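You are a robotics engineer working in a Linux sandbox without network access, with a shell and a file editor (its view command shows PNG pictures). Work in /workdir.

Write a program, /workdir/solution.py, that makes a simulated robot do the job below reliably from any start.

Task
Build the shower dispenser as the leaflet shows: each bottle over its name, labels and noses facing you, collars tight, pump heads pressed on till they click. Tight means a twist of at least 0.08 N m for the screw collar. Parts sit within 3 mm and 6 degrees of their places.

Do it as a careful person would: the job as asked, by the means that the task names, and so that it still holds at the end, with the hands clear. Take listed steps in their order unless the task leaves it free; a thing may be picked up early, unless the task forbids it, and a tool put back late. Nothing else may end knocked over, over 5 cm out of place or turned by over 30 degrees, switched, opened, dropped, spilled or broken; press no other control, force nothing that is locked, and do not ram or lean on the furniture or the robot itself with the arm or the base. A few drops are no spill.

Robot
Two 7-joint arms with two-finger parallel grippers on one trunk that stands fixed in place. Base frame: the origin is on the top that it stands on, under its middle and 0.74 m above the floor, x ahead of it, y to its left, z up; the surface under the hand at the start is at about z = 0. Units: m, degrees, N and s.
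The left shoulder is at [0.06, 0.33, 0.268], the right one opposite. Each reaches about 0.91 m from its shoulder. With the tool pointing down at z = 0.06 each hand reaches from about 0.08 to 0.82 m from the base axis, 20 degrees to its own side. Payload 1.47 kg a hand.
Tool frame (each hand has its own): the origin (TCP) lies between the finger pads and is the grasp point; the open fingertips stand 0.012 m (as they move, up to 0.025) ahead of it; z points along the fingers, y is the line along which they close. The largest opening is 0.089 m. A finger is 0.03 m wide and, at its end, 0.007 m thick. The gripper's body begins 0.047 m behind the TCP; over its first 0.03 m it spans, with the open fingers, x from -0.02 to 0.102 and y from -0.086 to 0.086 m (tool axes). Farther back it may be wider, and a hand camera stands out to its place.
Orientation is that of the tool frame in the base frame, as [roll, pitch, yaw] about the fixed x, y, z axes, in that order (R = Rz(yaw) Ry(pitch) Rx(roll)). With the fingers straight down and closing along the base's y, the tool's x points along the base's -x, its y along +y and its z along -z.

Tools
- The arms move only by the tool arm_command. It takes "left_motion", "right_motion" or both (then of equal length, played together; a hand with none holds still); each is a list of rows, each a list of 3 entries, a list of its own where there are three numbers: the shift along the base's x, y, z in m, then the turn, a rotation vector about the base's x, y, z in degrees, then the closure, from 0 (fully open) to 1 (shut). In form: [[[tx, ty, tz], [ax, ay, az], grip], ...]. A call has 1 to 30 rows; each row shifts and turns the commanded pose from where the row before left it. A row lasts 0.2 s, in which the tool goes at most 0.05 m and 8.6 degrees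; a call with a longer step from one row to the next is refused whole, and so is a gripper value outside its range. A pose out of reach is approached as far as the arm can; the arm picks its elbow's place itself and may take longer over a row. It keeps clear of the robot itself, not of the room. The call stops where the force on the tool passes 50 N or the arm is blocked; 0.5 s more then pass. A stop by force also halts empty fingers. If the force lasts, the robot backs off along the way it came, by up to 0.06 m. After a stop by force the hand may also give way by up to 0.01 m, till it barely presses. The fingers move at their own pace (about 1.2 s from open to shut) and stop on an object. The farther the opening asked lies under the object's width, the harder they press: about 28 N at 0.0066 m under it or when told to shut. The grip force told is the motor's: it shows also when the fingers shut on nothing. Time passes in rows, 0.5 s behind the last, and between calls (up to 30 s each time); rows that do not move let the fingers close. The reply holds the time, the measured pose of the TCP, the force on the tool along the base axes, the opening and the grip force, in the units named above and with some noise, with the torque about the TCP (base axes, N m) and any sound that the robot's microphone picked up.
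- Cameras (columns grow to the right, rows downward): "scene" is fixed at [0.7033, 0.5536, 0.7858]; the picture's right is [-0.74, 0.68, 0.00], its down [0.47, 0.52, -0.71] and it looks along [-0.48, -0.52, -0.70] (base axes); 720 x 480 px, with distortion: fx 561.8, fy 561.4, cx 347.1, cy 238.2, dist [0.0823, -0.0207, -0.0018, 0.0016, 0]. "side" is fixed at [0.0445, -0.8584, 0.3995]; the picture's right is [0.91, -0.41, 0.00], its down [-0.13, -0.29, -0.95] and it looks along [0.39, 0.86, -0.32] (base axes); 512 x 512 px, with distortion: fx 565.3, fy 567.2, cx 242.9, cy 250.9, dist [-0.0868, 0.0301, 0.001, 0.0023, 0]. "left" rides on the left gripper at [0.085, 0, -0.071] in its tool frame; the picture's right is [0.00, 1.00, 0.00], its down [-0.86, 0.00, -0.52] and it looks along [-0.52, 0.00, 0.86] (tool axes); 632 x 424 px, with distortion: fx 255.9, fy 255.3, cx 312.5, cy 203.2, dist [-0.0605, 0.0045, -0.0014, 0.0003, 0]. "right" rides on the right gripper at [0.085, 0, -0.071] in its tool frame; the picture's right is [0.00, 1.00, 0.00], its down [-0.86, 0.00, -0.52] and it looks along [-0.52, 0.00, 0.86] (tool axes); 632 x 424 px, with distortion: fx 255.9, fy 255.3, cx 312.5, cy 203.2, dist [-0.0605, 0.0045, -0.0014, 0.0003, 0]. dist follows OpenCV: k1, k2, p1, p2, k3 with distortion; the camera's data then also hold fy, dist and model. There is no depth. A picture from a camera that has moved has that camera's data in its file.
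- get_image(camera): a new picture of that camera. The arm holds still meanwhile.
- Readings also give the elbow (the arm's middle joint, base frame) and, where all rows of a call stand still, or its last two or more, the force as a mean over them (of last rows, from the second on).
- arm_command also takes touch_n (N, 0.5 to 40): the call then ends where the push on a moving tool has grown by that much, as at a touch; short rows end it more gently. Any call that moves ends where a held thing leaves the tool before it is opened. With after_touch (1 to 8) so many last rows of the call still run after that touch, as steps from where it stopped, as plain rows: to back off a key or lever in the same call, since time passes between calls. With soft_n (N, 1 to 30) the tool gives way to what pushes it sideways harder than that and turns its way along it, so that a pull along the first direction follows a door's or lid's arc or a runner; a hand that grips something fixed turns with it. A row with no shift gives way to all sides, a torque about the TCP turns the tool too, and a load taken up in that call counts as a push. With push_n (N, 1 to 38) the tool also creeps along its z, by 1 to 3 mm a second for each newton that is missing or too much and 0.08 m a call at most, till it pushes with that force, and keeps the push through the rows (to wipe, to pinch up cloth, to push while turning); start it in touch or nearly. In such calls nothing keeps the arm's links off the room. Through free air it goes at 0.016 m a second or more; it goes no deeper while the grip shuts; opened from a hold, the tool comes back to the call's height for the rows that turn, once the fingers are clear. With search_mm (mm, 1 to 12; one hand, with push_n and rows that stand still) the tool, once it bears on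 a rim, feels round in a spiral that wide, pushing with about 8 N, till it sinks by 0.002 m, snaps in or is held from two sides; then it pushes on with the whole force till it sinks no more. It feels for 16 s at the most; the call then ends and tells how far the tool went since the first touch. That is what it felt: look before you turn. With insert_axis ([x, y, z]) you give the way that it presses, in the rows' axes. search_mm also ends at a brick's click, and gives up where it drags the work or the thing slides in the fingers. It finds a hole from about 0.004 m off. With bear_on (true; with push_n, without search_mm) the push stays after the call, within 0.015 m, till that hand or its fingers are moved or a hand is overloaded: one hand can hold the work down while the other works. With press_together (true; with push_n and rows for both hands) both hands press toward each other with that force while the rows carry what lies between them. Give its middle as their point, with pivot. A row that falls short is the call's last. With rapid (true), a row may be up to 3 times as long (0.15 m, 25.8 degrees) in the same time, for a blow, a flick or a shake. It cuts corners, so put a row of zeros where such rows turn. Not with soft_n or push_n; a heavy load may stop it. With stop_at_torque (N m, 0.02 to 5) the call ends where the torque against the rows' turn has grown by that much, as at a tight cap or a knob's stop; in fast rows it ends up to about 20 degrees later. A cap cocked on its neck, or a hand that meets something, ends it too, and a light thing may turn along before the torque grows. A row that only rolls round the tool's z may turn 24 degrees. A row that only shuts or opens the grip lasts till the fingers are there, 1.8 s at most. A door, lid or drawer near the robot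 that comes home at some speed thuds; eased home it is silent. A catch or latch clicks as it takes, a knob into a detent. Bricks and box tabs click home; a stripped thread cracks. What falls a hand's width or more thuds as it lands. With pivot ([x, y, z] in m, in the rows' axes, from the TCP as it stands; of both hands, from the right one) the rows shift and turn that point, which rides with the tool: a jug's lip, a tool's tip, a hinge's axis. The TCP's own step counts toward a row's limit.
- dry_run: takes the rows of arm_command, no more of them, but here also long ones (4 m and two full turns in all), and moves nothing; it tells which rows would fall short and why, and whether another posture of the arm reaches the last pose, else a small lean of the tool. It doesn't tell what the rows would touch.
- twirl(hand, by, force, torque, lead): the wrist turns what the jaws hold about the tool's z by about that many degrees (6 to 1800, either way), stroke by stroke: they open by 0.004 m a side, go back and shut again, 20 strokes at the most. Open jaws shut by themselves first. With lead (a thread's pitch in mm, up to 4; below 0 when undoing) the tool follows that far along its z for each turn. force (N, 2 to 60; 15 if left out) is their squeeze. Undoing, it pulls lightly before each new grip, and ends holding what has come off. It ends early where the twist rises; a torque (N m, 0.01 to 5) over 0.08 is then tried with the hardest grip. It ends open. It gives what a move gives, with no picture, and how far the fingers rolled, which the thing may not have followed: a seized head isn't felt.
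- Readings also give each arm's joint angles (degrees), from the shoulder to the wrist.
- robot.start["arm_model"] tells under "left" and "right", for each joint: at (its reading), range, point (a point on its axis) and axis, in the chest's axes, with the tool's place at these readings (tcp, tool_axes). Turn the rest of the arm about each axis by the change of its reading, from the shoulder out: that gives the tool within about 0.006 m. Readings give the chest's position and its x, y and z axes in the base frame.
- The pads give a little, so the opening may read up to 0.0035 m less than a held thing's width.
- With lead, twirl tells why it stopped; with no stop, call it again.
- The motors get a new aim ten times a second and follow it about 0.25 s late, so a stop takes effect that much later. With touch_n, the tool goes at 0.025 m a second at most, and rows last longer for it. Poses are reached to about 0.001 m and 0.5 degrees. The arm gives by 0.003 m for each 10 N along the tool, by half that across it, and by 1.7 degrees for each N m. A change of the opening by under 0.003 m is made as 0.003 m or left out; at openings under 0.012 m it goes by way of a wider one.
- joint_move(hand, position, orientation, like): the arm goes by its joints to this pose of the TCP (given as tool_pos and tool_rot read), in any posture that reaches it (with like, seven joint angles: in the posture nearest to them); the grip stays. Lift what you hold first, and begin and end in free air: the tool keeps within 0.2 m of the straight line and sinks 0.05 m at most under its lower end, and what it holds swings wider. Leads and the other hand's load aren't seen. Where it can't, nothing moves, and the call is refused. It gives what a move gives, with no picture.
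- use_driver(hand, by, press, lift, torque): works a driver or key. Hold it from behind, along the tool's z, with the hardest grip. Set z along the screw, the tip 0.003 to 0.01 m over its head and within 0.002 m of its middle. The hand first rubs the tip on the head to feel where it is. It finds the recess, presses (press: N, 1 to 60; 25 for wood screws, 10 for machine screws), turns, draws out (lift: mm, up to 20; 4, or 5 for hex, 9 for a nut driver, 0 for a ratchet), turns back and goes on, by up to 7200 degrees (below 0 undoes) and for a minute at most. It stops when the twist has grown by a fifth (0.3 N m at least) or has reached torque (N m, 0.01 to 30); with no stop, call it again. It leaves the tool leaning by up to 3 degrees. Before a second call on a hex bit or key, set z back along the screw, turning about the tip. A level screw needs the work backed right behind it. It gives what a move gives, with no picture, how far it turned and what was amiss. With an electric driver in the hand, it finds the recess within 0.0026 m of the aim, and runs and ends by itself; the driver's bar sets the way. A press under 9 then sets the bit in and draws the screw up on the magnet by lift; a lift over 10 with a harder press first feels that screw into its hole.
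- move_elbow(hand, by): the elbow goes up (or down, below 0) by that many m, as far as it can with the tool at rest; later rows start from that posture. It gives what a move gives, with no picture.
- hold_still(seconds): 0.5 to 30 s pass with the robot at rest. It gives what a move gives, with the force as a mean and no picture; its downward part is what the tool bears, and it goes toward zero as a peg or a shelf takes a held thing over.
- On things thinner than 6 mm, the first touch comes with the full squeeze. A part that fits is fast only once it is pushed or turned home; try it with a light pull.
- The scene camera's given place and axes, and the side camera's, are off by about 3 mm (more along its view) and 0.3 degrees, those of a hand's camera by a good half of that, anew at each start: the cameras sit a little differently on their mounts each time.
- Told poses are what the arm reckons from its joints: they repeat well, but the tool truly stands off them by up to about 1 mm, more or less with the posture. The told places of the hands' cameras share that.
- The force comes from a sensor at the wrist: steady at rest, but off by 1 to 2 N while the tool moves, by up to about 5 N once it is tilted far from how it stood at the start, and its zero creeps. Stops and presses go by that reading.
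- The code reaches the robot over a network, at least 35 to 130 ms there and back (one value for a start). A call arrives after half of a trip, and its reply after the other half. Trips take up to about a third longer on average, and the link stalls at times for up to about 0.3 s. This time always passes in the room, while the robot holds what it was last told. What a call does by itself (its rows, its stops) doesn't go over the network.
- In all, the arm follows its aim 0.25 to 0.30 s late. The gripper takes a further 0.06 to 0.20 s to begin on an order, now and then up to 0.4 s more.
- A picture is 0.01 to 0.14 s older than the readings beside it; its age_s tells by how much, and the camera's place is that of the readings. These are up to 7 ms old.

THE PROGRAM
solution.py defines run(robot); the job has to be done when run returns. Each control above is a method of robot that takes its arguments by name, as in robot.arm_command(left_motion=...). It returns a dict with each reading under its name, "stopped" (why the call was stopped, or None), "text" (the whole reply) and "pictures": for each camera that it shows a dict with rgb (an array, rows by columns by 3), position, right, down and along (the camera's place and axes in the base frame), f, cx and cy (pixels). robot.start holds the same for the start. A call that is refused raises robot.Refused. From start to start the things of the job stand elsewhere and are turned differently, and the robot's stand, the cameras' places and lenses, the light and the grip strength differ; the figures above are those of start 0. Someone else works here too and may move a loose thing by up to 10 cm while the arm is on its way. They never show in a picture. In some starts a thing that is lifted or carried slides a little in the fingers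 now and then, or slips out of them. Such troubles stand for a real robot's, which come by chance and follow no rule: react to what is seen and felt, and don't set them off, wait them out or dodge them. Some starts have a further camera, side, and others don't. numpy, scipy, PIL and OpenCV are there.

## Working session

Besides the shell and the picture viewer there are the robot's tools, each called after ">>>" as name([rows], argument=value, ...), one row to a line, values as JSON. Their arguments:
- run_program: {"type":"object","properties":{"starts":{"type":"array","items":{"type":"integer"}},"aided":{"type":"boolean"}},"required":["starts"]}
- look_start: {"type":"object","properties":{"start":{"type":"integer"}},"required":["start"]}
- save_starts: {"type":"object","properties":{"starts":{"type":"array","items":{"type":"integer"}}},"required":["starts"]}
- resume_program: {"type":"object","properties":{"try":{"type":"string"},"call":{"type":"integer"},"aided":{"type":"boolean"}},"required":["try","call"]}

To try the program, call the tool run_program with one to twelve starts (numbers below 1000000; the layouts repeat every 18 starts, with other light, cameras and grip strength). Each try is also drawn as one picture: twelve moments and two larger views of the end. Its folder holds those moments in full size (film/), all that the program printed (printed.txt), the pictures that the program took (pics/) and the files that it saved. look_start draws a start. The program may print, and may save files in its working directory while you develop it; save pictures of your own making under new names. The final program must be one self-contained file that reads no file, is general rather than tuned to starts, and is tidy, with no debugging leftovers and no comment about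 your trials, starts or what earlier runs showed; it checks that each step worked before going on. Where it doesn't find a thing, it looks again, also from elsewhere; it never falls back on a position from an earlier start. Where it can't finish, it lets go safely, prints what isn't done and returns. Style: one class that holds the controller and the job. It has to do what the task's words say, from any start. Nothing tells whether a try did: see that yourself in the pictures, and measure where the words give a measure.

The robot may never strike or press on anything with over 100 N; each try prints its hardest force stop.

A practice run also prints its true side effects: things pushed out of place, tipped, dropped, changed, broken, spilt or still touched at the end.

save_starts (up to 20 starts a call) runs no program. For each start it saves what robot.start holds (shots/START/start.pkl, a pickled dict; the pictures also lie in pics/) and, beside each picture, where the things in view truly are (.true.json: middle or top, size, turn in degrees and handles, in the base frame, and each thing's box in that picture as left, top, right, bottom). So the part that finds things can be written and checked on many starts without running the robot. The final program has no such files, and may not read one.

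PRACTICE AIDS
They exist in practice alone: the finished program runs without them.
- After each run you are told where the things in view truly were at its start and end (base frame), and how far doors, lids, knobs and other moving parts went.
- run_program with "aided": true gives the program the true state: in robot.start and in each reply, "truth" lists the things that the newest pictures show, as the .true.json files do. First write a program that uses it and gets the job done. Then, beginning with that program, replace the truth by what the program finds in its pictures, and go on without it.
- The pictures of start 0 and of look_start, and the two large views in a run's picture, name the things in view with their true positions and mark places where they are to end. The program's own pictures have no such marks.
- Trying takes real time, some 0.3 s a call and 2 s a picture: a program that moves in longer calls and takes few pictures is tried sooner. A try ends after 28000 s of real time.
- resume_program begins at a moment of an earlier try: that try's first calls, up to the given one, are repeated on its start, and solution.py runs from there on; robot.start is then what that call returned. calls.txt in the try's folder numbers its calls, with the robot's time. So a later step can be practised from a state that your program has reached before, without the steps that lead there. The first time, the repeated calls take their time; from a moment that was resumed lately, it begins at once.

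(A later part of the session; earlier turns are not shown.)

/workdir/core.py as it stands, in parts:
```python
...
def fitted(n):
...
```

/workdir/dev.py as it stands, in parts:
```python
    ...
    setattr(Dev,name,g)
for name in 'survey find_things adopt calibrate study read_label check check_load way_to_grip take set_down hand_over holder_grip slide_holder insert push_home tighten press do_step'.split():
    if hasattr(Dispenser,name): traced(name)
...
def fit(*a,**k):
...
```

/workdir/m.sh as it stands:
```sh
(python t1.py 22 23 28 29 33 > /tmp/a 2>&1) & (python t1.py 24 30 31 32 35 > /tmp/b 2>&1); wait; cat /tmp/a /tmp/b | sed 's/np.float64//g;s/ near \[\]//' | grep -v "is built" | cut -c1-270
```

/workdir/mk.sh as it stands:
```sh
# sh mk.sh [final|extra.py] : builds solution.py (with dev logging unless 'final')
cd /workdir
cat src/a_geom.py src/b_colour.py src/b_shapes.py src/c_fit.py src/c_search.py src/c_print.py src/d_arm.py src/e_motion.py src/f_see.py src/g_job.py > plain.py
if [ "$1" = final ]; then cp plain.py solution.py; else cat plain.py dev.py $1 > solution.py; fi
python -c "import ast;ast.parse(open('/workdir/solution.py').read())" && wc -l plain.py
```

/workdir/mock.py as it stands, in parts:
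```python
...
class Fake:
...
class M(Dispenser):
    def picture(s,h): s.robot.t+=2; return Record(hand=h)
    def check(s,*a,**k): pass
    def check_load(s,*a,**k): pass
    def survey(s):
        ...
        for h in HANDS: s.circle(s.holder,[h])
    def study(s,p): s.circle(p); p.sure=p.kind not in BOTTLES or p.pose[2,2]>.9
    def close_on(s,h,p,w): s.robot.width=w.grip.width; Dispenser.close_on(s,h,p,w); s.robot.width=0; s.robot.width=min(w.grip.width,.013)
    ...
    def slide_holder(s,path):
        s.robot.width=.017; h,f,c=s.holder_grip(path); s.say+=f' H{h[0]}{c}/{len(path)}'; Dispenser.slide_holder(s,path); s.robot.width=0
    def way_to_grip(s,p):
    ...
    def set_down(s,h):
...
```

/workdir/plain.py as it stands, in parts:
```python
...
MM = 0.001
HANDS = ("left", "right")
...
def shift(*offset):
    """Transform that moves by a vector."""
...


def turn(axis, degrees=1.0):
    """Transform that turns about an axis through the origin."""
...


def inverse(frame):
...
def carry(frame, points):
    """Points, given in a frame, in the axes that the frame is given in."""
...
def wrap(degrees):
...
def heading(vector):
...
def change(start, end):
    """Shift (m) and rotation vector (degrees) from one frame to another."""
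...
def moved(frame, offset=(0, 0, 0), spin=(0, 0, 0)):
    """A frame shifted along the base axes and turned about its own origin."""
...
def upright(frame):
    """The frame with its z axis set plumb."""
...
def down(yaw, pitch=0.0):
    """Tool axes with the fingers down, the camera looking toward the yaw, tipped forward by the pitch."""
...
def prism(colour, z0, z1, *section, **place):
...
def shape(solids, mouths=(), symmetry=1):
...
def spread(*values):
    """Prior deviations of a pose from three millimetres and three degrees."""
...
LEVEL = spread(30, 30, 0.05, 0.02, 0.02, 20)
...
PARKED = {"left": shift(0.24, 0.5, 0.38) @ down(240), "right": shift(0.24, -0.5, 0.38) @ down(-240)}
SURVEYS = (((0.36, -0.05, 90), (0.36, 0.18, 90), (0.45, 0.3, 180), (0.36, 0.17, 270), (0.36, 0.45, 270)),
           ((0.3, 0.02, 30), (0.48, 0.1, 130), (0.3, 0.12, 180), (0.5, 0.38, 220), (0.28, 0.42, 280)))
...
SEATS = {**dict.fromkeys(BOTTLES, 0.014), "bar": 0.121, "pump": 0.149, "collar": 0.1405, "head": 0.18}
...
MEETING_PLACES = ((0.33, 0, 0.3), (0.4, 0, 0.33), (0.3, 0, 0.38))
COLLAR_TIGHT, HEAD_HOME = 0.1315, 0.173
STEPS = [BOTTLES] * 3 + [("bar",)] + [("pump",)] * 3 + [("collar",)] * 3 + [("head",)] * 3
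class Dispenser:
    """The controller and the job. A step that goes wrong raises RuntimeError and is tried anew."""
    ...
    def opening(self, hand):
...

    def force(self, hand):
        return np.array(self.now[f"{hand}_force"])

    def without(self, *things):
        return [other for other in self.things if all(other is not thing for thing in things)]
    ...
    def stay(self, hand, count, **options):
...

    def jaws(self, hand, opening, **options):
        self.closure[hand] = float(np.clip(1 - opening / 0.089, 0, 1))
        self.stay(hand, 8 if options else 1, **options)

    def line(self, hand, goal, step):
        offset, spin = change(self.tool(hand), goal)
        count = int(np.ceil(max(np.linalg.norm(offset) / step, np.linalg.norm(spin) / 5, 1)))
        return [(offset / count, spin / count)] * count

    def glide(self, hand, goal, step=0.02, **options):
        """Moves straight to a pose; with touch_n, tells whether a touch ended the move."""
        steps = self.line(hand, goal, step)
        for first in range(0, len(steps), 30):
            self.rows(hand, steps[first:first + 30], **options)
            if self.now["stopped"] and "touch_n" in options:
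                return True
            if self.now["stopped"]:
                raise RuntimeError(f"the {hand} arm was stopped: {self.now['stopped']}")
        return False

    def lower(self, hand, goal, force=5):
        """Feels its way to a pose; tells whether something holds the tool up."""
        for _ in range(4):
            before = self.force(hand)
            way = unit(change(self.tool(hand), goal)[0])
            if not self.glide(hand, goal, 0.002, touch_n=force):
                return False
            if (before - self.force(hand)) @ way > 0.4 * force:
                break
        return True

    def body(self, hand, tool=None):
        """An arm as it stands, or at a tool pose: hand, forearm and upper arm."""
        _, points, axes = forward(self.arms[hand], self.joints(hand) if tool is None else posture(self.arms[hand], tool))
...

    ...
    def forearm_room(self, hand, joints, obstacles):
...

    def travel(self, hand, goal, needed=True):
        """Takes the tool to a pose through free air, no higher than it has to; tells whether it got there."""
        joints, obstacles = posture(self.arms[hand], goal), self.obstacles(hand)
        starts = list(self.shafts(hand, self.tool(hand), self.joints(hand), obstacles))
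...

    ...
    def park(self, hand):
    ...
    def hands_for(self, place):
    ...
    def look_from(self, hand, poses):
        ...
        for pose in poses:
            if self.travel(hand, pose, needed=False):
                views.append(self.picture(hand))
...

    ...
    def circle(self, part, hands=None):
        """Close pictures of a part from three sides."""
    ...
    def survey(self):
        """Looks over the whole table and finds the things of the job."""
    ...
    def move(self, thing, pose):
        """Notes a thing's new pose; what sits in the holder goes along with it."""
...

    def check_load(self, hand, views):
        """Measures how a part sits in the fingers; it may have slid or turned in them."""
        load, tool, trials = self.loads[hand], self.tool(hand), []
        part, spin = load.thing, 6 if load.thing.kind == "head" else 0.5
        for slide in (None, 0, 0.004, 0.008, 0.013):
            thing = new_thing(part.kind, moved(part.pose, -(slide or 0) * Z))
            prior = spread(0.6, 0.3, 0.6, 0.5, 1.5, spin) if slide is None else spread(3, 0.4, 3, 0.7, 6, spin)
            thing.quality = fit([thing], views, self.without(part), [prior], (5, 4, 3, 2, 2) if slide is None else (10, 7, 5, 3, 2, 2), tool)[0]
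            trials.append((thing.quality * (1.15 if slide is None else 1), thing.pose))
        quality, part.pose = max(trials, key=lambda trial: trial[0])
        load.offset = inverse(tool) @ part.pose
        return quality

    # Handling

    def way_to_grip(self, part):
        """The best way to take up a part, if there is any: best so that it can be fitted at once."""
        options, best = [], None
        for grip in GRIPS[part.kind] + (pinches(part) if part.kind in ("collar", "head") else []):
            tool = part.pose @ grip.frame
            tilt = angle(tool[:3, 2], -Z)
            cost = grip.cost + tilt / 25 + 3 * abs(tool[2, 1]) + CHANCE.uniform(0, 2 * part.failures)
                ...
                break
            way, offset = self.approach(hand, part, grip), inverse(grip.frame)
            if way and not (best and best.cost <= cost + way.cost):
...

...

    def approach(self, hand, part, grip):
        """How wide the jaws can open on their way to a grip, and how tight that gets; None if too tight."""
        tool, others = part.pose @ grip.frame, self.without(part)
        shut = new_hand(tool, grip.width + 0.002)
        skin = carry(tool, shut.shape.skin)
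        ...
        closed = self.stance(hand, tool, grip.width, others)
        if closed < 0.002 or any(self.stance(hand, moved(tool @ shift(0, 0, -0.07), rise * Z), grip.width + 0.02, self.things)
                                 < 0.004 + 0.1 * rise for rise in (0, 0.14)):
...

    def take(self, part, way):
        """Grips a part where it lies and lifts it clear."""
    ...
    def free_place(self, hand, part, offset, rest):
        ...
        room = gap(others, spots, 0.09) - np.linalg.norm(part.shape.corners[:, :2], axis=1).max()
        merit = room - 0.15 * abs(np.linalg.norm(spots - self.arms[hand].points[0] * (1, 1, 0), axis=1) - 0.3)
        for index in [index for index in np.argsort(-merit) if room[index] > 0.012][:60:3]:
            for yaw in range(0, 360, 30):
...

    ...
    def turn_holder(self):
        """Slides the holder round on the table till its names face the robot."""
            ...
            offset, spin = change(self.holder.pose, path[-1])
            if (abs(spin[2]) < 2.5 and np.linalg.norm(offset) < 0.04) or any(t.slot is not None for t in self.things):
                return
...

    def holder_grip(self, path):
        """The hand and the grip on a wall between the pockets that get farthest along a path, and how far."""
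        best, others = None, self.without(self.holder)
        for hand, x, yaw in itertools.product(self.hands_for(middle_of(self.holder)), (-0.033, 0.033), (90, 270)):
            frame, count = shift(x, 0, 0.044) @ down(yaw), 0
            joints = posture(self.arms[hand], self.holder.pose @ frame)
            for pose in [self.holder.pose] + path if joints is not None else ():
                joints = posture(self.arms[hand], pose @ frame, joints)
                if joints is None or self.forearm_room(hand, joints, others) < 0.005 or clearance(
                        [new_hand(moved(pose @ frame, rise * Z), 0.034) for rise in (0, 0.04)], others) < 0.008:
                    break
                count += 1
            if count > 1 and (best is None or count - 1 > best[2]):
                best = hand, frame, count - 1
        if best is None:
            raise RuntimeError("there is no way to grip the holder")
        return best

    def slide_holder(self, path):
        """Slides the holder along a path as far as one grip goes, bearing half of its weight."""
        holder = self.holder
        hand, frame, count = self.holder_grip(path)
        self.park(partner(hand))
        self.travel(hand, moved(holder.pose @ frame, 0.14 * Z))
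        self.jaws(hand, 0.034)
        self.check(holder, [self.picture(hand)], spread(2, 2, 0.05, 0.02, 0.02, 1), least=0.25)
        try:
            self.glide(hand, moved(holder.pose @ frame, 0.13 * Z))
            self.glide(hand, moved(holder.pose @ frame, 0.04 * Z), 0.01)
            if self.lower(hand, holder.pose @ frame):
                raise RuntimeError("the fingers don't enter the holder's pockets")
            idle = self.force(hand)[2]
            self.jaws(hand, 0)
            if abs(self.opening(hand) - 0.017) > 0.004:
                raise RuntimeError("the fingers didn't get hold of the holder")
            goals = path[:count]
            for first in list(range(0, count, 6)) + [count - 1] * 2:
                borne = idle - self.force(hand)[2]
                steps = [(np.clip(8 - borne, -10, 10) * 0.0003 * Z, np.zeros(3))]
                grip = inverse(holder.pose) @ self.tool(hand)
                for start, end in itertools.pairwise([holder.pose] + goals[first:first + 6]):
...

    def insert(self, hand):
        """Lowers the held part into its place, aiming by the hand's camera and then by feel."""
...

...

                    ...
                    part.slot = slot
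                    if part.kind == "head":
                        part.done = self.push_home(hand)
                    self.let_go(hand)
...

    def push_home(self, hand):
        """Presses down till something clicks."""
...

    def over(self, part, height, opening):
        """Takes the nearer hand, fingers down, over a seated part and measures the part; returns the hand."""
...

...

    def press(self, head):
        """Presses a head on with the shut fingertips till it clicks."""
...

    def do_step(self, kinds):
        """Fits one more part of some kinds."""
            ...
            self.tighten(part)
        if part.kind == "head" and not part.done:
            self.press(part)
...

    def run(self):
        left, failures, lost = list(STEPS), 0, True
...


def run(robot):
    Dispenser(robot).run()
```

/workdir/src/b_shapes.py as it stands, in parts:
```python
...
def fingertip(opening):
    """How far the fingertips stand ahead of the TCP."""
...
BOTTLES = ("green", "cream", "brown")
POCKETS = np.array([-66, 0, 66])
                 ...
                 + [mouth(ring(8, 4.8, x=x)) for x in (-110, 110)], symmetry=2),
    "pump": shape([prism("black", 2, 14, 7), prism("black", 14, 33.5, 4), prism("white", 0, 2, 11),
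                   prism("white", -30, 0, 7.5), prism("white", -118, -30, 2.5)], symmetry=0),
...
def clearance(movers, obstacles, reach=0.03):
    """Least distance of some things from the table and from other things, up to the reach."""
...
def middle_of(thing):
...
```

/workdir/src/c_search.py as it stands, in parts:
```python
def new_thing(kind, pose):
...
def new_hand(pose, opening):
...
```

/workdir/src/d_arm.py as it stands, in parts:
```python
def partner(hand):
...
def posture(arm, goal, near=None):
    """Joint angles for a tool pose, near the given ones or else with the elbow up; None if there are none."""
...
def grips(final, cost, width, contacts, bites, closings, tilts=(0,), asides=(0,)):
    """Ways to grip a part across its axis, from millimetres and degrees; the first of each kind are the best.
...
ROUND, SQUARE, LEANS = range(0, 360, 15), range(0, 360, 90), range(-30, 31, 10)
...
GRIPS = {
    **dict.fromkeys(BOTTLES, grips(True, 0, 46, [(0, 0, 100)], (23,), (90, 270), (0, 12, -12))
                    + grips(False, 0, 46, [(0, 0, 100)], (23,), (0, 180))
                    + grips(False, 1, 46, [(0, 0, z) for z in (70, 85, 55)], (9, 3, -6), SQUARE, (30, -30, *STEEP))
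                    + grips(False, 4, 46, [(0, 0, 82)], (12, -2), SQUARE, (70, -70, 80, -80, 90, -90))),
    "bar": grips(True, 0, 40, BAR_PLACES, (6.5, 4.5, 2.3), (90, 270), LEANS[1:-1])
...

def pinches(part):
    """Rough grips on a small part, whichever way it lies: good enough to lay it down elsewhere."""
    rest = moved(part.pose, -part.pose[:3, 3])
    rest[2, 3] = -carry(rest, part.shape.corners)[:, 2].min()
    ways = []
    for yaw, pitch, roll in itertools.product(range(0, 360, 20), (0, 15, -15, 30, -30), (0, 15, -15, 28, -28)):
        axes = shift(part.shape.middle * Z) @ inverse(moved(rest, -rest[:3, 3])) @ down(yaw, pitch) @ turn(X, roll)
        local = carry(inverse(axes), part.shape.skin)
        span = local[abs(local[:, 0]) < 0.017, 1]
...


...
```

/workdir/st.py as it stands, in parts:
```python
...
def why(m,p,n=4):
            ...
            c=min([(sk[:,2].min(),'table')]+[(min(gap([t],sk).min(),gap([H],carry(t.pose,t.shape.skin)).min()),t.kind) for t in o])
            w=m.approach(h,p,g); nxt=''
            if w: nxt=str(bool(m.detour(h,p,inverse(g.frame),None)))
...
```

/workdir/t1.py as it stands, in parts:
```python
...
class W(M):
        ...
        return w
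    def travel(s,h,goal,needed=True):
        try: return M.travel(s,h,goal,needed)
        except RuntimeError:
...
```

```bash
cd /workdir && python - <<'EOF'
import re
def sub(path, old, new, count=1):
    s=open(path).read()
    assert old in s, (path, old[:60])
    open(path,'w').write(s.replace(old,new,count))
def between(path, a, b, new):
    s=open(path).read(); i=s.index(a); j=s.index(b,i) if b else len(s)
    open(path,'w').write(s[:i]+new+s[j:])
open('ed.py','w').write('''def sub(path, old, new, count=1):
    path='/workdir/src/'+path+'.py' if '.' not in path else path
    s=open(path).read()
    assert old in s, (path, old[:60])
    open(path,'w').write(s.replace(old,new,count))
def between(path, a, b, new):
    path='/workdir/src/'+path+'.py' if '.' not in path else path
    s=open(path).read(); i=s.index(a); j=s.index(b,i) if b else len(s)
    open(path,'w').write(s[:i]+new+s[j:])
''')
from ed import *
between('e_motion','    def lower(','    def body(','''    def lower(self, hand, goal, force=5):
        """Feels its way to a pose; tells whether something holds the tool up."""
        left = np.inf
        while self.glide(hand, goal, 0.002, touch_n=force):
            before, left = left, np.linalg.norm(change(self.tool(hand), goal)[0])
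            if left < 0.006 or before - left < 0.0015:
                return True
        return False

''')
sub('e_motion','''    def jaws(self, hand, opening, **options):
        self.closure[hand] = float(np.clip(1 - opening / 0.089, 0, 1))
        self.stay(hand, 8 if options else 1, **options)
''','''    def jaws(self, hand, opening):
        self.closure[hand] = float(np.clip(1 - opening / 0.089, 0, 1))
        self.stay(hand, 1)
''')
sub('e_motion','''    def force(self, hand):
        return np.array(self.now[f"{hand}_force"])

''','')
sub('e_motion','''    def line(self, hand, goal, step):
        offset, spin = change(self.tool(hand), goal)
        count = int(np.ceil(max(np.linalg.norm(offset) / step, np.linalg.norm(spin) / 5, 1)))
        return [(offset / count, spin / count)] * count

    def glide(self, hand, goal, step=0.02, **options):
        """Moves straight to a pose; with touch_n, tells whether a touch ended the move."""
        steps = self.line(hand, goal, step)
        for first''','''    def glide(self, hand, goal, step=0.02, **options):
        """Moves straight to a pose; with touch_n, tells whether a touch ended the move."""
        offset, spin = change(self.tool(hand), goal)
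        count = int(np.ceil(max(np.linalg.norm(offset) / step, np.linalg.norm(spin) / 5, 1)))
        return self.follow(hand, [(offset / count, spin / count)] * count, **options)

    def follow(self, hand, steps, **options):
        for first''')
sub('e_motion','COLLAR_TIGHT, HEAD_HOME = 0.1315, 0.173','COLLAR_TIGHT, HEAD_HOME = 0.1315, 0.172')
sub('b_shapes','prism("black", 14, 33.5, 4)','prism("black", 14, 32.7, 3.75)')
between('f_see','    def check_load(',None,'''    def check_load(self, hand, views):
        """Measures how a part sits in the fingers; it may have slid or turned in them."""
        load, tool, trials = self.loads[hand], self.tool(hand), []
        part, spin = load.thing, 6 if load.thing.kind == "head" else 0.5
        fall = tool @ turn(Y, heading(-tool[2, (2, 0)]))
        held, slid, loose = (spread(across, 0.35, along, 0.6, tip, spin)
                             for across, along, tip in ((0.6, 0.6, 1.5), (0.8, 4, 6), (3, 4, 12)))
        for prior, slide, trust in ((held, 0, 1.15), (slid, 0, 1), (slid, 0.005, 1), (slid, 0.011, 1), (loose, 0.003, 0.85)):
            thing = new_thing(part.kind, moved(part.pose, slide * fall[:3, 2]))
            reaches = (5, 4, 3, 2, 2) if prior is held else (10, 7, 5, 3, 2, 2)
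            trials.append((trust * fit([thing], views, self.without(part), [prior], reaches, fall)[0], thing.pose))
        quality, part.pose = max(trials, key=lambda trial: trial[0])
        load.offset = inverse(tool) @ part.pose
        return quality

''')
between('g_job','    def holder_grip(','    def insert(','''    def holder_grip(self, path):
        """The hand and the grip across the middle pocket that get farthest along a path, and how far."""
        best, others = None, self.without(self.holder)
        for hand, yaw in itertools.product(self.hands_for(middle_of(self.holder)), (90, 270)):
            frame, count = shift(0, 0, 0.033) @ down(yaw), 0
            joints = posture(self.arms[hand], self.holder.pose @ frame)
            for pose in [self.holder.pose] + path if joints is not None else ():
                joints = posture(self.arms[hand], pose @ frame, joints)
                if joints is None or self.forearm_room(hand, joints, others) < 0.005 or clearance(
                        [new_hand(moved(pose @ frame, rise * Z), 0.089) for rise in (0, 0.04)], others) < 0.008:
                    break
                count += 1
            if count > 1 and (best is None or count - 1 > best[2]):
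                best = hand, frame, count - 1
        if best is None:
            raise RuntimeError("there is no way to grip the holder")
        return best

    def slide_holder(self, path):
        """Slides the holder, which is too heavy to lift, along a path as far as one grip goes."""
        holder = self.holder
        hand, frame, count = self.holder_grip(path)
        self.park(partner(hand))
        self.travel(hand, moved(holder.pose @ frame, 0.14 * Z))
        self.jaws(hand, 0.089)
        self.check(holder, [self.picture(hand)], spread(2, 2, 0.05, 0.02, 0.02, 1), least=0.25)
        try:
            self.glide(hand, moved(holder.pose @ frame, 0.13 * Z))
            self.glide(hand, moved(holder.pose @ frame, 0.03 * Z), 0.01)
            if self.lower(hand, holder.pose @ frame):
                raise RuntimeError("the fingers don't enter the holder's pockets")
            self.jaws(hand, 0)
            if abs(self.opening(hand) - 0.083) > 0.004:
                raise RuntimeError("the fingers didn't get hold of the holder")
            for goals in (path[:count], path[count - 1:count], path[count - 1:count]):
                grip, steps = inverse(holder.pose) @ self.tool(hand), []
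                for start, end in itertools.pairwise([holder.pose] + goals):
                    offset, spin = change(start, end)
                    steps += [(offset * (1, 1, 0) / 3, spin * Z / 3)] * 3
                self.follow(hand, steps)
                holder.pose = upright(self.tool(hand) @ inverse(grip))
                holder.pose[2, 3] = 0
                self.check(holder, [self.picture(hand)], spread(3, 3, 0.05, 0.02, 0.02, 6), (12, 9, 6, 4, 3, 2))
                if count < len(path) or np.linalg.norm(change(holder.pose, goals[-1])[1]) < 1:
                    break
        finally:
            self.jaws(hand, 0.089)
            self.glide(hand, moved(self.tool(hand), 0.13 * Z), 0.01)
        self.check(holder, self.circle(holder, [hand]), LEVEL, least=0.25)

''')
sub('g_job','part.done = self.push_home(hand)','part.done = self.push_home(hand, (18,))')
between('g_job','    def push_home(','    def over(','''    def push_home(self, hand, forces):
        """Presses down ever harder till something clicks."""
        for force in forces:
            self.glide(hand, moved(self.tool(hand), (-0.012 - 0.0004 * force) * Z), 0.001, touch_n=force)
            if "snap" in self.now["text"] or "click" in self.now["text"]:
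                return True
        return False

''')
between('g_job','    def press(','    def do_step(','''    def measure_head(self, head, hand):
        """Measures a head on its stem; returns how far its nose is turned from the holder's front."""
        self.check(head, [self.picture(hand)], spread(0.7, 0.7, 3, 0.5, 0.5, 8), (10, 7, 5, 3, 2, 2))
        return wrap(heading(head.pose[:3, 0]) - heading(self.holder.pose[:3, 0]))

    def aim_nose(self, head):
        """Turns a head on its stem till its nose faces the robot; returns the hand that is over it."""
        hand = self.over(head, 0.075, 0.04)
        for _ in range(3):
            error = self.measure_head(head, hand)
            if abs(error) < 2.5:
                return hand
            goal = head.pose @ min((GRIPS["head"][0].frame @ turn(Z, yaw) for yaw in (0, 180)),
                                   key=lambda frame: np.linalg.norm(change(self.tool(hand), head.pose @ frame)[1]))
            try:
                self.glide(hand, moved(goal, 0.035 * Z))
                if not self.lower(hand, goal):
                    self.jaws(hand, 0.022)
                    self.glide(hand, moved(self.tool(hand), spin=-error * Z), stop_at_torque=0.3, touch_n=20)
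                    head.pose = moved(head.pose, spin=-error * Z)
            finally:
                self.jaws(hand, 0.04)
                self.glide(hand, moved(self.tool(hand), 0.045 * Z), 0.008)
        raise RuntimeError("a nose doesn't face the robot")

    def press(self, head):
        """Presses a head on with the shut fingertips till it clicks."""
        hand = self.aim_nose(head)
        if head.done:
            return
        self.jaws(hand, 0)
        goal = self.tool(hand)
        goal[:3, 3] = head.pose[:3, 3] + (0.022 + fingertip(0)) * Z
        self.glide(hand, moved(goal, 0.012 * Z), 0.008)
        self.lower(hand, moved(goal, -0.004 * Z))
        head.done = self.push_home(hand, (24, 32, 40, 40))
        self.glide(hand, moved(self.tool(hand), 0.04 * Z), 0.008)
        self.aim_nose(head)
        if not head.done and head.pose[2, 3] > HEAD_HOME + 0.0015:
            raise RuntimeError("a head didn't click")

''')
sub('g_job','if part.kind == "head" and not part.done:','if part.kind == "head":')
sub('mock.py','s.robot.width=.017','s.robot.width=.083')
sub('dev.py',"insert push_home tighten press","insert push_home tighten press aim_nose")
EOF
grep -n "def new_thing" -A6 src/*.py; cat src/c_search.py | sed -n 1,232p
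```

```text
src/c_search.py:1:def new_thing(kind, pose):
src/c_search.py-2-    return Record(kind=kind, shape=SHAPES[kind], pose=pose, quality=0.0, seen=0.0, slot=None, done=False,
src/c_search.py-3-                  sure=kind not in BOTTLES, failures=0)
src/c_search.py-4-
src/c_search.py-5-
src/c_search.py-6-def new_hand(pose, opening):
src/c_search.py-7-    return Record(kind="hand", shape=hand_shape(int(np.clip(round(opening / MM), 0, 89))), pose=pose)
def new_thing(kind, pose):
    return Record(kind=kind, shape=SHAPES[kind], pose=pose, quality=0.0, seen=0.0, slot=None, done=False,
                  sure=kind not in BOTTLES, failures=0)


def new_hand(pose, opening):
    return Record(kind="hand", shape=hand_shape(int(np.clip(round(opening / MM), 0, 89))), pose=pose)


def table_tint(view):
    """The colour of the bare table top in a view, or None where too little of it shows."""
    spots = np.stack(np.meshgrid(np.arange(0.12, 0.5, 0.01), np.arange(-0.5, 0.5, 0.01), 0), -1).reshape(-1, 3)
    pixels = project(view, spots)
    shades = sample(view.image, pixels[None])[0][in_picture(view, pixels)] + 1
    red, blue = shades[:, 0] / shades[:, 1], shades[:, 2] / shades[:, 1]
    shades = shades[(red > 0.98) & (red < 1.32) & (blue > 0.6) & (blue < 0.93) & (abs(shades[:, 1] - 170) < 20)]
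    return np.median(shades / shades.mean(1, keepdims=True), axis=0) if len(shades) > 100 else None


def hide(view, things):
    """Notes in a view how far off the known things are, and which colour they show."""
    rows, columns = view.image.shape[:2]
    pixels = np.stack(np.meshgrid(np.arange(1.5, columns, 4), np.arange(1.5, rows, 4)), -1)
    lens = np.vstack([np.c_[np.diag(view.focal), view.centre], Z])
    flat = cv2.undistortPoints(pixels.reshape(-1, 1, 2), lens, view.dist).reshape(-1, 2)
    rays = np.c_[flat, np.ones(len(flat))]
    depth, colour = np.full(len(rays), np.inf), np.full(len(rays), "", "U8")
    for thing in things + view.arms:
        frame = inverse(view.inward @ thing.pose)
        for piece in thing.shape.solids:
            hit = pierce(piece, frame[:3, 3], rays @ frame[:3, :3].T)
            colour[hit < depth] = "print" if thing.kind == "leaflet" else piece.colour
            depth = np.minimum(depth, hit)
    view.depth, view.shown = depth.reshape(pixels.shape[:2]), colour.reshape(pixels.shape[:2])
    view.limits = {}


def likeness(view, colour, points):
    """How likely the picture shows a colour at each point, and whether it can tell there at all."""
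    if colour not in view.limits:
        alike = np.isin(view.shown, (colour, "print") + LOOK_ALIKE.get(colour, ()))
        view.limits[colour] = ndimage.minimum_filter(np.where(alike, 0, view.depth + 0.012), 2)
    pixels = project(view, points)
    seen = in_picture(view, pixels)
    column, row = (np.where(seen, pixels[..., axis] + 0.5, 0).astype(int) for axis in (0, 1))
    depth = points @ view.inward[2, :3] + view.inward[2, 3]
    seen &= (depth > 0.02) & (depth < view.limits[colour][row // 4, column // 4])
    return view.maps[colour][row, column] / 255, seen


def hints(views, colour, width, heights, count):
    """The places over the table where the views agree best on a patch of some colour and width."""
    cell = 0.006
    grid = np.stack(np.meshgrid(*(np.arange(*span, cell) for span in TABLE), heights, indexing="ij"), -1)
    votes, voters = np.zeros(grid.shape[:3]), np.full(grid.shape[:3], 0.7)
    for view in views:
        value, seen = likeness(view, colour, grid)
        votes += np.where(seen, np.sqrt(value), 0)
        voters += seen
    agreed = (votes / voters) ** 2
    blur = np.array([width, width, 0]) / cell
    patch = ndimage.gaussian_filter(agreed, blur / 4) - ndimage.gaussian_filter(agreed, blur * 0.8)
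    patch[(grid[..., 0] > 0.67) | (abs(grid[..., 1]) > 0.57)] = -1
    places = []
    for _ in range(count):
        place = grid[np.unravel_index(np.argmax(patch), patch.shape)]
        places.append(place)
        patch[np.linalg.norm((grid - place) * (1, 1, 0.5), axis=-1) < 0.015 + 0.4 * width] = -1
    return places


def probes(form, margin):
    """For each colour of a shape: points just inside it and just outside it, and their normals."""
    total = sum(np.sqrt(piece.area) for piece in form.solids)
    groups = []
    for piece in (p for p in form.solids if p.colour in COLOURS):
        skin = strew(piece, int(90 * np.sqrt(piece.area) / total))
        normals = unit(np.exp((skin @ piece.planes[:, :3].T + piece.planes[:, 3]) / margin) @ piece.planes[:, :3])
        bare = gap([Record(shape=form, pose=np.eye(4))], skin + margin * normals) > 0.3 * margin
        groups.append((piece.colour, (skin - 0.001 * normals)[bare], (skin + margin * normals)[bare], normals[bare]))
    for hole in form.mouths:
        spots = (hole.corners[::6] + 2 * hole.middle) / 3
        groups.append(("dark", spots, spots, np.tile(hole.facing, (len(spots), 1))))
    return {colour: [np.vstack([g[i] for g in groups if g[0] == colour]) for i in (1, 2, 3)]
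            for colour in {g[0] for g in groups}}


def rate(groups, turns, origins, views):
    """For many poses, how well a thing covers its colours in the views and no more than that."""
    sums = np.zeros((4, len(turns)))
    for colour, group in groups.items():
        inner, outer, normals = ((turns @ points.T).transpose(0, 2, 1) for points in group)
        inner, outer = inner + origins[:, None], outer + origins[:, None]
        for view in views:
            facing = (normals * unit(view.camera[:3, 3] - inner)).sum(-1)
            for row, points, counts in ((0, inner, facing > -0.2), (2, outer, abs(facing) < 0.4)):
                value, seen = likeness(view, colour, points)
                sums[row] += (value * (seen & counts)).sum(1)
                sums[row + 1] += (counts * np.where(seen, 1, 0.25)).sum(1)
    return sums[0] / (sums[1] + 1) - 0.7 * sums[2] / (sums[3] + 1)


def resting_turns(kind, chance, count):
    """Random ways for a thing to stand or lie, and a few ways to lean."""
    hull = ConvexHull(SHAPES[kind].corners)
    faces = hull.points[hull.simplices]
    area = np.linalg.norm(np.cross(faces[:, 1] - faces[:, 0], faces[:, 2] - faces[:, 0]), axis=1)
    below = hull.equations[chance.choice(len(area), count, p=area / area.sum()), :3]
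    below[-count // 4:] = unit(below[-count // 4:] + chance.normal(0, 0.5, (count // 4, 3)))
    below[:count if kind in FLAT + ("bar",) else count // 4] = -Z
    tip = unit(np.cross(below, -Z) + 1e-9 * X) * np.arccos(np.clip(-below[:, 2:], -1, 1))
    yaws = np.radians(chance.normal(-90, 15, count) if kind == "leaflet" else chance.uniform(0, 360, count))
    return (Rotation.from_rotvec(np.outer(yaws, Z)) * Rotation.from_rotvec(tip)).as_matrix()


def ground(place, things):
    """Height of what lies under a place."""
    drops = [place[2]]
    for thing in things:
        frame = inverse(thing.pose)
        drops += [pierce(piece, carry(frame, place), -frame[None, :3, 2])[0] for piece in thing.shape.solids]
    return place[2] - min(drops)


def swarm(kind, place, views, known):
    """The best rated poses of a thing that rests near a place."""
    form, chance, count = SHAPES[kind], CHANCE, 1000
    groups = probes(form, 0.003 + 0.06 * form.radius)
    floor = 0 if kind in FLAT else ground(place + 0.004 * Z, known)
    free = np.array([1, 1, kind not in FLAT])
    turns = resting_turns(kind, chance, count)
    origins = place - turns @ form.solids[0].middle + chance.normal(0, 0.3 * form.radius, (count, 3))
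    origins[:, 2] = floor - (turns[:, 2] @ form.corners.T).min(1)
    kept = (np.zeros((0, 3, 3)), np.zeros((0, 3)), np.zeros(0))
    for fineness in 0.8 ** np.arange(10):
        lowest = (turns[:, 2] @ form.corners.T).min(1) + origins[:, 2]
        origins[:, 2] += np.clip(lowest, max(floor - 0.035, 0), floor + 0.01) - lowest
        scores = rate(groups, turns, origins, views)
        turns, origins, scores = (np.concatenate(pair) for pair in zip(kept, (turns, origins, scores)))
        leaders = distinct(form, turns, origins, scores, int(6 + 24 * fineness ** 2))
        kept = (turns[leaders], origins[leaders], scores[leaders])
        parents = np.repeat(leaders, 200 // len(leaders))
        spins = chance.normal(0, 0.3 * fineness, (len(parents), 3)) * (Z if kind in FLAT else 1)
        middles = origins[parents] + turns[parents] @ form.solids[0].middle
        turns = Rotation.from_rotvec(spins).as_matrix() @ turns[parents]
        origins = middles - turns @ form.solids[0].middle
        origins += chance.normal(0, 0.13 * form.radius * fineness, origins.shape) * free
    return [(score, shift(origin) @ turn(Rotation.from_matrix(axes).as_rotvec(degrees=True)))
            for axes, origin, score in zip(*kept)]


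def distinct(form, turns, origins, scores, count):
    """Indices of the best poses that differ clearly from all better ones."""
    chosen, scores = [], scores.copy()
    while len(chosen) < count and np.isfinite(scores.max()):
        best = np.argmax(scores)
        chosen.append(best)
        relative = turns[best].T @ turns
        about = np.arctan2(relative[:, 1, 0], relative[:, 0, 0])
        scores[(relative[:, 2, 2] > 0.95) & (np.cos(about * form.symmetry) >= np.cos(0.35 * form.symmetry))
               & (np.linalg.norm(origins - origins[best], axis=1) < 0.4 * form.radius)] = -np.inf
    return np.array(chosen)


def stored_poses(kind, things):
    """Where the boards keep the pumps and the bar."""
    if kind == "pump":
        return [t.pose @ shift(x, 0.07, 0.13) for t in things if t.kind == "pump board" for x in (-0.055, 0, 0.055)]
    return [t.pose @ shift(0, y, 0.016) for t in things if (kind, t.kind) == ("bar", "bottle board") for y in (-0.045, 0.045)]


def views_of(place, views, count=6):
    """The nearest views that have a place in the picture."""
    showing = [v for v in views if in_picture(v, project(v, place), 10) and carry(v.inward, place)[2] > 0.02]
    return sorted(showing, key=lambda v: np.linalg.norm(v.camera[:3, 3] - place))[:count]


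def try_pose(kind, pose, views, known):
    """A thing fitted to the views from a guessed pose; its quality tells how well it fits."""
    thing = new_thing(kind, pose)
    prior = LEVEL if kind in FLAT else FREE
    if kind == "bar":
        thing.pose, prior = upright(pose), spread(20, 20, 10, 0.05, 0.05, 20)
    thing.quality = fit([thing], views, known, [prior], (16, 12, 9, 6, 4, 3, 2) if kind in FLAT else (8, 6, 4, 3, 2, 2))[0]
    if kind not in FLAT + ("bar",):
        skin = carry(thing.pose, thing.shape.skin)
        hover = min(skin[:, 2].min(), gap(known, skin).min())
        thing.quality *= np.interp(hover, (-0.01, -0.003, 0.003, 0.007), (0.3, 1, 1, 0.6))
    return thing


def best_near(kind, place, views, known, guesses=()):
    """The thing of a kind that fits the views best near a place."""
    poses = list(guesses)
    if kind in BOTTLES and place[2] > 0.12:
        leans = [np.eye(4)] * 2 + [turn(turn(Z, toward)[:3, 0], 13) for toward in range(0, 360, 60)]
        poses += [shift(place) @ lean @ turn(Z, yaw + 22 * (index % 2)) @ shift(0, 0, -0.135)
                  for index, lean in enumerate(leans) for yaw in (0, 45)]
    else:
        rated = swarm(kind, place, views, known)
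        poses += [pose for score, pose in rated if score >= 0.6 * rated[0][0]]
    return max((try_pose(kind, pose, views, known) for pose in poses or [shift(place)]), key=lambda t: t.quality)


def polish(thing, views, known):
    """The best of a thing and its fits from shifted, turned and flipped poses."""
    if thing.shape.radius > 0.1:
        nudges = [shift(axis * size * thing.shape.radius) for axis in (X, Y) for size in (0.15, -0.15, 0.4, -0.4)]
    else:
        nudges = [turn(X, 180), turn(Y, 180)] + [turn(axis, by) for axis in (X, Y, Z) for by in (20, -20, 50, -50)]
    for nudge in nudges:
        pivot = shift(thing.shape.middle * Z)
        other = try_pose(thing.kind, thing.pose @ pivot @ nudge @ inverse(pivot), views, known)
        thing = other if other.quality > thing.quality else thing
    return thing


def search(kind, views, known, wanted=1, places=()):
    """Up to so many things of a kind that the views show apart from the known things."""
    for view in views:
        hide(view, known)
    found, taken = [], []
    for place in list(places) or [place for sign in SIGNS[kind] for place in hints(views, *sign)]:
        near = views_of(place, views)
        if len(near) > 1:
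            found.append(best_near(kind, place, near, known))
    for thing in sorted(found, key=lambda t: -t.quality):
        if len(taken) < wanted and gap(taken, carry(thing.pose, thing.shape.solids[0].middle[None]))[0] > 0.005:
            taken.append(polish(thing, views_of(middle_of(thing), views, 8), known))
    return taken
```

```bash
cd /workdir && python - <<'EOF'
from ed import *
sub('c_search','done=False,\n                  sure','done=False,\n                  clicked=False, sure')
sub('g_job','part.done = self.push_home(hand, (18,))','part.clicked = self.push_home(hand, (18,))')
sub('g_job','        if head.done:\n','        if head.clicked:\n')
sub('g_job','head.done = self.push_home(hand, (24','head.clicked = self.push_home(hand, (24')
sub('g_job','if not head.done and','if not head.clicked and')
sub('d_arm','''

def pinches(part):
    """Rough grips on a small part, whichever way it lies: good enough to lay it down elsewhere."""
    rest = moved(part.pose, -part.pose[:3, 3])
    rest[2, 3] = -carry(rest, part.shape.corners)[:, 2].min()
    ways = []
''','''ACROSS = (90, -90, 75, -75, 105, -105, 60, -60, 120, -120)
LYING_BOTTLE = (grips(False, 6, 46, [(0, 0, z) for z in (55, 35, 75, 18, 90)], (9, -4, -12), SQUARE, ACROSS)
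                + grips(False, 12, 21.6, [(0, 0, 122)], (8, 3), range(0, 360, 30), ACROSS[:4]))


def pinches(part):
    """Rough grips on a part, whichever way it lies: good enough to lay it down elsewhere."""
    rest = moved(part.pose, -part.pose[:3, 3])
    rest[2, 3] = -carry(rest, part.shape.corners)[:, 2].min()
    if part.kind not in ("collar", "head"):
        return [Record(**{**vars(grip), "rest": rest}) for grip in LYING_BOTTLE if part.kind in BOTTLES]
    ways = []
''')
sub('g_job','GRIPS[part.kind] + (pinches(part) if part.kind in ("collar", "head") else []):','GRIPS[part.kind] + pinches(part):')
between('g_job','    def run(self):','def run(robot)','''    def steps_left(self):
        return STEPS[sum(thing.done for thing in self.things):]

    def run(self):
        failures = 0
        while self.steps_left() and failures < 4:
            try:
                if failures or not self.surveys:
                    self.survey()
                    self.turn_holder()
                self.do_step(self.steps_left()[0])
                failures = 0
            except RuntimeError as trouble:
                print(f"Trouble: {trouble}.")
                failures += 1
        self.withdraw()
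        left = ["bottle" if kinds is BOTTLES else kinds[0] for kinds in self.steps_left()]
        print(f"Not fitted: {', '.join(left)}." if left else "The dispenser is built.")

    def withdraw(self):
        """Puts down what the hands still hold and takes them clear."""
        for hand in HANDS:
            for move in [self.set_down] * (hand in self.loads) + [self.rise, self.park]:
                try:
                    move(hand)
                except RuntimeError as trouble:
                    print(f"Trouble: {trouble}.")


''')
EOF
sh mk.sh; ls runs/010_start2/*.pkl; cat > t2.py <<'EOF'
from st import *
import glob
f=sorted(glob.glob('/workdir/runs/010_start2/state_fail*.pkl'))[-1]; print(f)
m=load(f[len('/workdir/runs/'):])
for t in m.things: t.clicked=False
p=[t for t in m.things if t.kind=='cream'][0]; p.failures=0
t0=time.time(); w=Dispenser.way_to_grip(m,p); print(w and (w.hand,w.cost,w.grip.rest is not None,w.grip.width,w.grip.frame[:3,3]*1e3),time.time()-t0)
EOF
python t2.py; sh m.sh
```

```text
1675 plain.py
runs/010_start2/state_calibrate.pkl
runs/010_start2/state_do_step.pkl
runs/010_start2/state_fail118.pkl
runs/010_start2/state_fail205.pkl
runs/010_start2/state_fail236.pkl
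runs/010_start2/state_fail267.pkl
runs/010_start2/state_fail46.pkl
runs/010_start2/state_find_things.pkl
runs/010_start2/state_insert.pkl
runs/010_start2/state_slide_holder.pkl
runs/010_start2/state_study.pkl
runs/010_start2/state_survey.pkl
runs/010_start2/state_take.pkl
/workdir/runs/010_start2/state_fail46.pkl
('left', np.float64(5.001882028649063), False, 0.046, array([ -0. ,   0. , 100.2])) 0.08542847633361816
22  Hr3/3 grL0 brL0 crL7*s crL0 baL1 puR1 puR0 puR0 coR3[3s] coR1 coR1 heR0 heR0 heR6* bad 0 sim 1341 cpu 25
  travel left [212.9 -12.7 214. ] [ 67.  -13.6   0.  132.7  -2.1  65.5 -22. ] [185.3  88.7 102.8] [  68.5  -22.7    0.3  161.   -12.5   48.4 -142.1] [(0.0), (0.04), (0.08), (0.12), (0.16), (0.2), (0.24), (0.28)] [(0.04), (0.08), (0.12), (0.16), (0.2), (0.24), (0.28)]
Trouble: the left arm finds no free way.
23  Hr18/18 grL0 crL0 brL0 baL2 puR1 puR0 puR0 coR2[3s] coR1 coR2 heR0 heR0 heL18*P heL7* bad 0 sim 1276 cpu 28
28  Hr7/7 crL0 grL12*P brL8*s brL0 grL7*s grL0 baL0 puR0 puR0 puR1 coR1 coR1 coL5 heR1 heR0 heR0 bad 0 sim 1412 cpu 23
29  Hl4/4 brL2 crL1 grL10*s grL0 baL2 puR0 puR0 puR0 coR2 coR3 coR2 heR0 heR1 heR1 bad 0 sim 1336 cpu 24
  part head [ 363.5 -124.9   10.4] z [-0.4 -0.1 10. ]
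   right 802 ik 112 [((0.8), 'pump board', 'fin0 t8 f30 back17 '), ((0.7), 'pump board', 'fin0 t8 f30 back17 '), ((-0.3), 'pump board', 'fin0 t18 f30 back21 ')]
   left 802 ik 100 [((0.8), 'pump board', 'fin0 t8 f30 back17 '), ((0.7), 'pump board', 'fin0 t8 f30 back17 '), ((-0.3), 'pump board', 'fin0 t18 f30 back21 ')]
  part head [ 363.5 -124.9   10.4] z [-0.4 -0.1 10. ]
   right 802 ik 112 [((0.8), 'pump board', 'fin0 t8 f30 back17 '), ((0.7), 'pump board', 'fin0 t8 f30 back17 '), ((-0.3), 'pump board', 'fin0 t18 f30 back21 ')]
   left 802 ik 100 [((0.8), 'pump board', 'fin0 t8 f30 back17 '), ((0.7), 'pump board', 'fin0 t8 f30 back17 '), ((-0.3), 'pump board', 'fin0 t18 f30 back21 ')]
Trouble: there is no way to grip a head.
33  Hl6/6 brL0 grL0 crL0 baL3 puR1 puR1 puR0 coR2 coR2 coR2 heNONE[8s] heR0 heR2 heNONE[8s] bad 0 sim 1226 cpu 91
24  Hr14/14 grL0 crL0 brL8*s brL0 baL0 puR1 puR0 puR0 coR1 coR1 coR3 heR1 heR0 heR15*P heR7* bad 0 sim 1418 cpu 23
30  Hr25/25 brL0 grL0 crL0 baL0 puR1 puR1 puR1 coR0 coR2 coR2 heR3 heR2 heR5* bad 0 sim 1291 cpu 22
31  Hl16/16 grL0 crL0 brL0 baL0 puR1 puR0 puR0 coR2 coR1 coR1 heR2 heR0 heR6* bad 0 sim 1344 cpu 22
32  Hr19/19 crL0 grL7*s grL0 brL8*s brL0 baL0 puR0 puR0 puR0 coR2 coR1 coR2 heR1 heR0 heR0 bad 0 sim 1400 cpu 24
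35  Hr8/8 crL0 brL0 grL0 baL0 puR1 puR0 puR1 coR2 coR2 coR2 heR1 heR0 heR5* bad 0 sim 1328 cpu 22
```

```bash
cd /workdir && sed -i "s/^f=sorted.*/f='\/workdir\/runs\/010_start2\/state_fail267.pkl'/" t2.py && python t2.py; cat > t3.py <<'EOF'
from st import *
def plan(m,out='/tmp/plan.png',hands=()):
    im=np.full((520,760,3),255,np.uint8)
    P=lambda p:np.c_[380-p[:,1]*700,500-p[:,0]*700].astype(np.int32)
    for t in sorted(list(m.things)+list(hands),key=lambda t:middle_of(t)[2]):
        for s in t.shape.solids:
            cv2.polylines(im,[cv2.convexHull(P(carry(t.pose,s.corners)))],True,(0,0,255) if t.kind=='head' else (0,160,220) if t.kind=='collar' else (200,0,0) if t.kind=='hand' else (90,90,90),1)
    cv2.imwrite(out,im); return im
if __name__=='__main__':
    m=M(Fake()); m.T=fitted(33)[0]; m.say=''
    m.survey(); a=plan(m); m.turn_holder(); b=plan(m)
    cv2.imwrite('/tmp/plan.png',np.hstack([a[80:,150:650],b[80:,150:650]]))
EOF
python t3.py
```

```text
('left', np.float64(12.759389341817759), True, 0.046, array([ 0. , 14.2, 18. ])) 0.3490443229675293
```

View /tmp/plan.png

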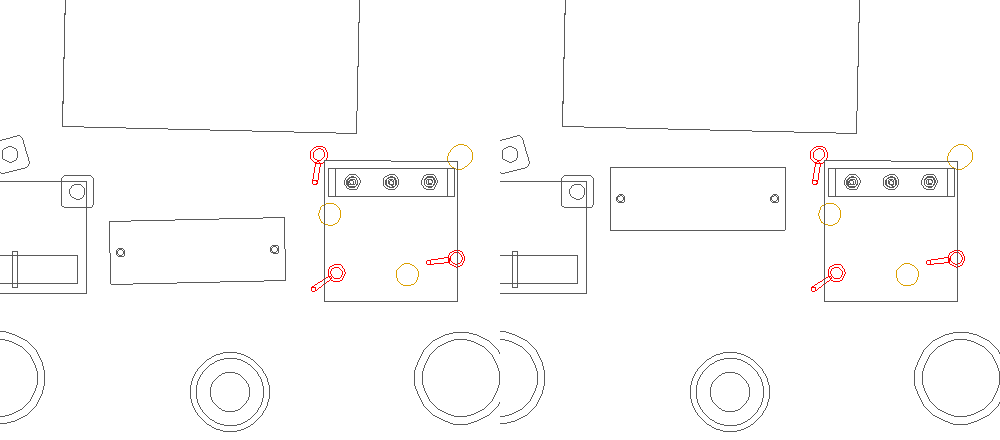

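```bash
cd /workdir && python - <<'EOF'
from ed import *
sub('e_motion','''    def travel(self, hand, goal, needed=True):
        """Takes the tool to a pose through free air, no higher than it has to; tells whether it got there."""
''','''    def travel(self, hand, goal):
        """Takes the tool to a pose, by a roundabout way if there is no direct one."""
        for via in (None, HUBS[hand], PARKED[hand]):
            if (via is None or self.route(hand, via)) and self.route(hand, goal):
                return
        raise RuntimeError(f"the {hand} arm finds no free way")

    def route(self, hand, goal):
        """Takes the tool to a pose through free air, no higher than it has to; tells whether it got there."""
''')
sub('e_motion','''                    return True
                break
        if needed:
            raise RuntimeError(f"the {hand} arm finds no free way")
        return False''','''                    return True
                break
        return False''')
sub('e_motion','SURVEYS =','HUBS = {"left": shift(0.35, 0.15, 0.4) @ down(130), "right": shift(0.35, -0.15, 0.4) @ down(-130)}\nSURVEYS =')
sub('f_see','self.travel(hand, pose, needed=False)','self.route(hand, pose)')
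sub('g_job','''        merit = room - 0.15 * abs(np.linalg.norm(spots - self.arms[hand].points[0] * (1, 1, 0), axis=1) - 0.3)
''','''        reach = np.linalg.norm(spots - self.arms[hand].points[0] * (1, 1, 0), axis=1)
        merit = room - 0.15 * abs(reach - 0.3) - 0.3 * np.maximum(0.23 - spots[:, 0], 0)
''')
sub('g_job','''    def insert(self, hand):''','''    def make_room(self):
        """Moves those small parts to a free place that the filled holder would shut in."""
        filled = [new_thing(kind, self.holder.pose @ shift(x, 0, SEATS[kind])) for x in POCKETS * MM
                  for kind in ("green", "collar", "head") + ("bar",) * int(x == 0)]

        def shut_in(part, least):
            return not any(way and way.cost < least for grip in GRIPS[part.kind] + pinches(part) for hand in HANDS
                           if (part.pose @ grip.frame)[2, 2] < -0.47
                           for way in [self.approach(hand, part, grip, self.without(part) + filled)])

        for part in [thing for thing in self.things if thing.kind in ("collar", "head") and not thing.failures]:
            if shut_in(part, 0.1):
                self.study(part)
                way = shut_in(part, 1.2) and self.way_to_grip(part)
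                part.failures += 1
                if way:
                    self.take(part, way)
                    self.set_down(way.hand)

    def insert(self, hand):''')
sub('g_job','''    def approach(self, hand, part, grip):''','''    def approach(self, hand, part, grip, others):''')
sub('g_job','tool, others = part.pose @ grip.frame, self.without(part)\n        shut','tool = part.pose @ grip.frame\n        shut')
sub('g_job','grip.width + 0.02, self.things)','grip.width + 0.02, others + [part])')
sub('g_job','self.approach(hand, part, grip), inverse','self.approach(hand, part, grip, self.without(part)), inverse')
sub('g_job','''                    self.turn_holder()
''','''                if not self.loads and all(thing.slot is None for thing in self.things):
                    self.turn_holder()
                    self.make_room()
''')
sub('g_job','''            if (abs(spin[2]) < 2.5 and np.linalg.norm(offset) < 0.04) or any(t.slot is not None for t in self.things):''','''            if abs(spin[2]) < 2.5 and np.linalg.norm(offset) < 0.04:''')
sub('t1.py','''    def travel(s,h,goal,needed=True):
        try: return M.travel(s,h,goal,needed)''','''    def travel(s,h,goal):
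        try: return M.travel(s,h,goal)''')
sub('t1.py','m.approach(h,p,g)','m.approach(h,p,g,o)')
sub('st.py','m.approach(h,p,g)','m.approach(h,p,g,o)')
sub('mock.py','def study(s,p): s.circle(p);','def study(s,p): s.circle(p); s.say+=" ?"*(p.kind in ("collar","head") and not any(t.done for t in s.things));')
sub('dev.py','tighten press aim_nose','tighten press aim_nose make_room')
EOF
sh mk.sh; sh m.sh
```

```text
1703 plain.py
22  Hr3/3 grL0 brL0 crL7*s crL0 baL1 puR1 puR0 puR0 coR3[3s] coR1 coR1 heR0 heR0 heR6* bad 0 sim 1341 cpu 39
23  Hr18/18 ? grL0 crL0 brL0 baL2 puR1 puR0 puR0 coR2[3s] coR1 coR2 heR0 heR0 heL19*P heL7* bad 0 sim 1375 cpu 53
28  Hr7/7 crL0 grL12*P brL8*s brL0 grL7*s grL0 baL0 puR0 puR0 puR1 coR1 coR1 coL5 heR1 heR0 heR0 bad 0 sim 1413 cpu 36
29  Hl4/4 brL2 crL1 grL10*s grL0 baL2 puR0 puR0 puR0 coR2 coR3 coR2 heR0 heR1 heR1 bad 0 sim 1336 cpu 39
  part head [ 363.5 -124.9   10.4] z [-0.4 -0.1 10. ]
   right 802 ik 112 [((0.8), 'pump board', 'fin0 t8 f30 back17 '), ((0.7), 'pump board', 'fin0 t8 f30 back17 '), ((-0.3), 'pump board', 'fin0 t18 f30 back21 ')]
   left 802 ik 100 [((0.8), 'pump board', 'fin0 t8 f30 back17 '), ((0.7), 'pump board', 'fin0 t8 f30 back17 '), ((-0.3), 'pump board', 'fin0 t18 f30 back21 ')]
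  part head [ 363.5 -124.9   10.4] z [-0.4 -0.1 10. ]
   right 802 ik 112 [((0.8), 'pump board', 'fin0 t8 f30 back17 '), ((0.7), 'pump board', 'fin0 t8 f30 back17 '), ((-0.3), 'pump board', 'fin0 t18 f30 back21 ')]
   left 802 ik 100 [((0.8), 'pump board', 'fin0 t8 f30 back17 '), ((0.7), 'pump board', 'fin0 t8 f30 back17 '), ((-0.3), 'pump board', 'fin0 t18 f30 back21 ')]
Trouble: there is no way to grip a head.
33  Hl6/6 ? heNONE[7s] brL0 grL0 crL0 baL3 puR1 puR1 puR0 coR2 coR2 coR2 heR0 heR2 heNONE[8s] bad 0 sim 1239 cpu 114
  travel right [ 240. -500.  380.] [-43.4 -43.1   0.  127.8  -0.   95.3  16.6] [275.8 -70.2 354.2] [ 50.5 -72.3  -0.7 173.2   4.1  20.6  33.5] [(0.0), (0.04), (0.08), (0.12), (0.16), (0.2), (0.24)] []
Trouble: the right arm finds no free way.
24  Hr14/14 ? heR15*P grL0 crL0 brL8*s brL0 baL0 puR1 puR0 puR0 coR1 coR1 coR3 heR1 heR0 heL11* bad 0 sim 1361 cpu 42
30  Hr25/25 brL0 grL0 crL0 baL0 puR1 puR1 puR1 coR0 coR2 coR2 heR3 heR2 heR5* bad 0 sim 1291 cpu 49
31  Hl16/16 grL0 crL0 brL0 baL0 puR1 puR0 puR0 coR2 coR1 coR1 heR2 heR0 heR6* bad 0 sim 1344 cpu 37
32  Hr19/19 ? crL0 grL7*s grL0 brL8*s brL0 baL0 puR0 puR0 puR0 coR1 coR2 coR3 heR1 heR0 heR0 bad 0 sim 1418 cpu 54
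35  Hr8/8 crL0 brL0 grL0 baL0 puR1 puR0 puR1 coR2 coR2 coR2 heR1 heR0 heR5* bad 0 sim 1328 cpu 43
```

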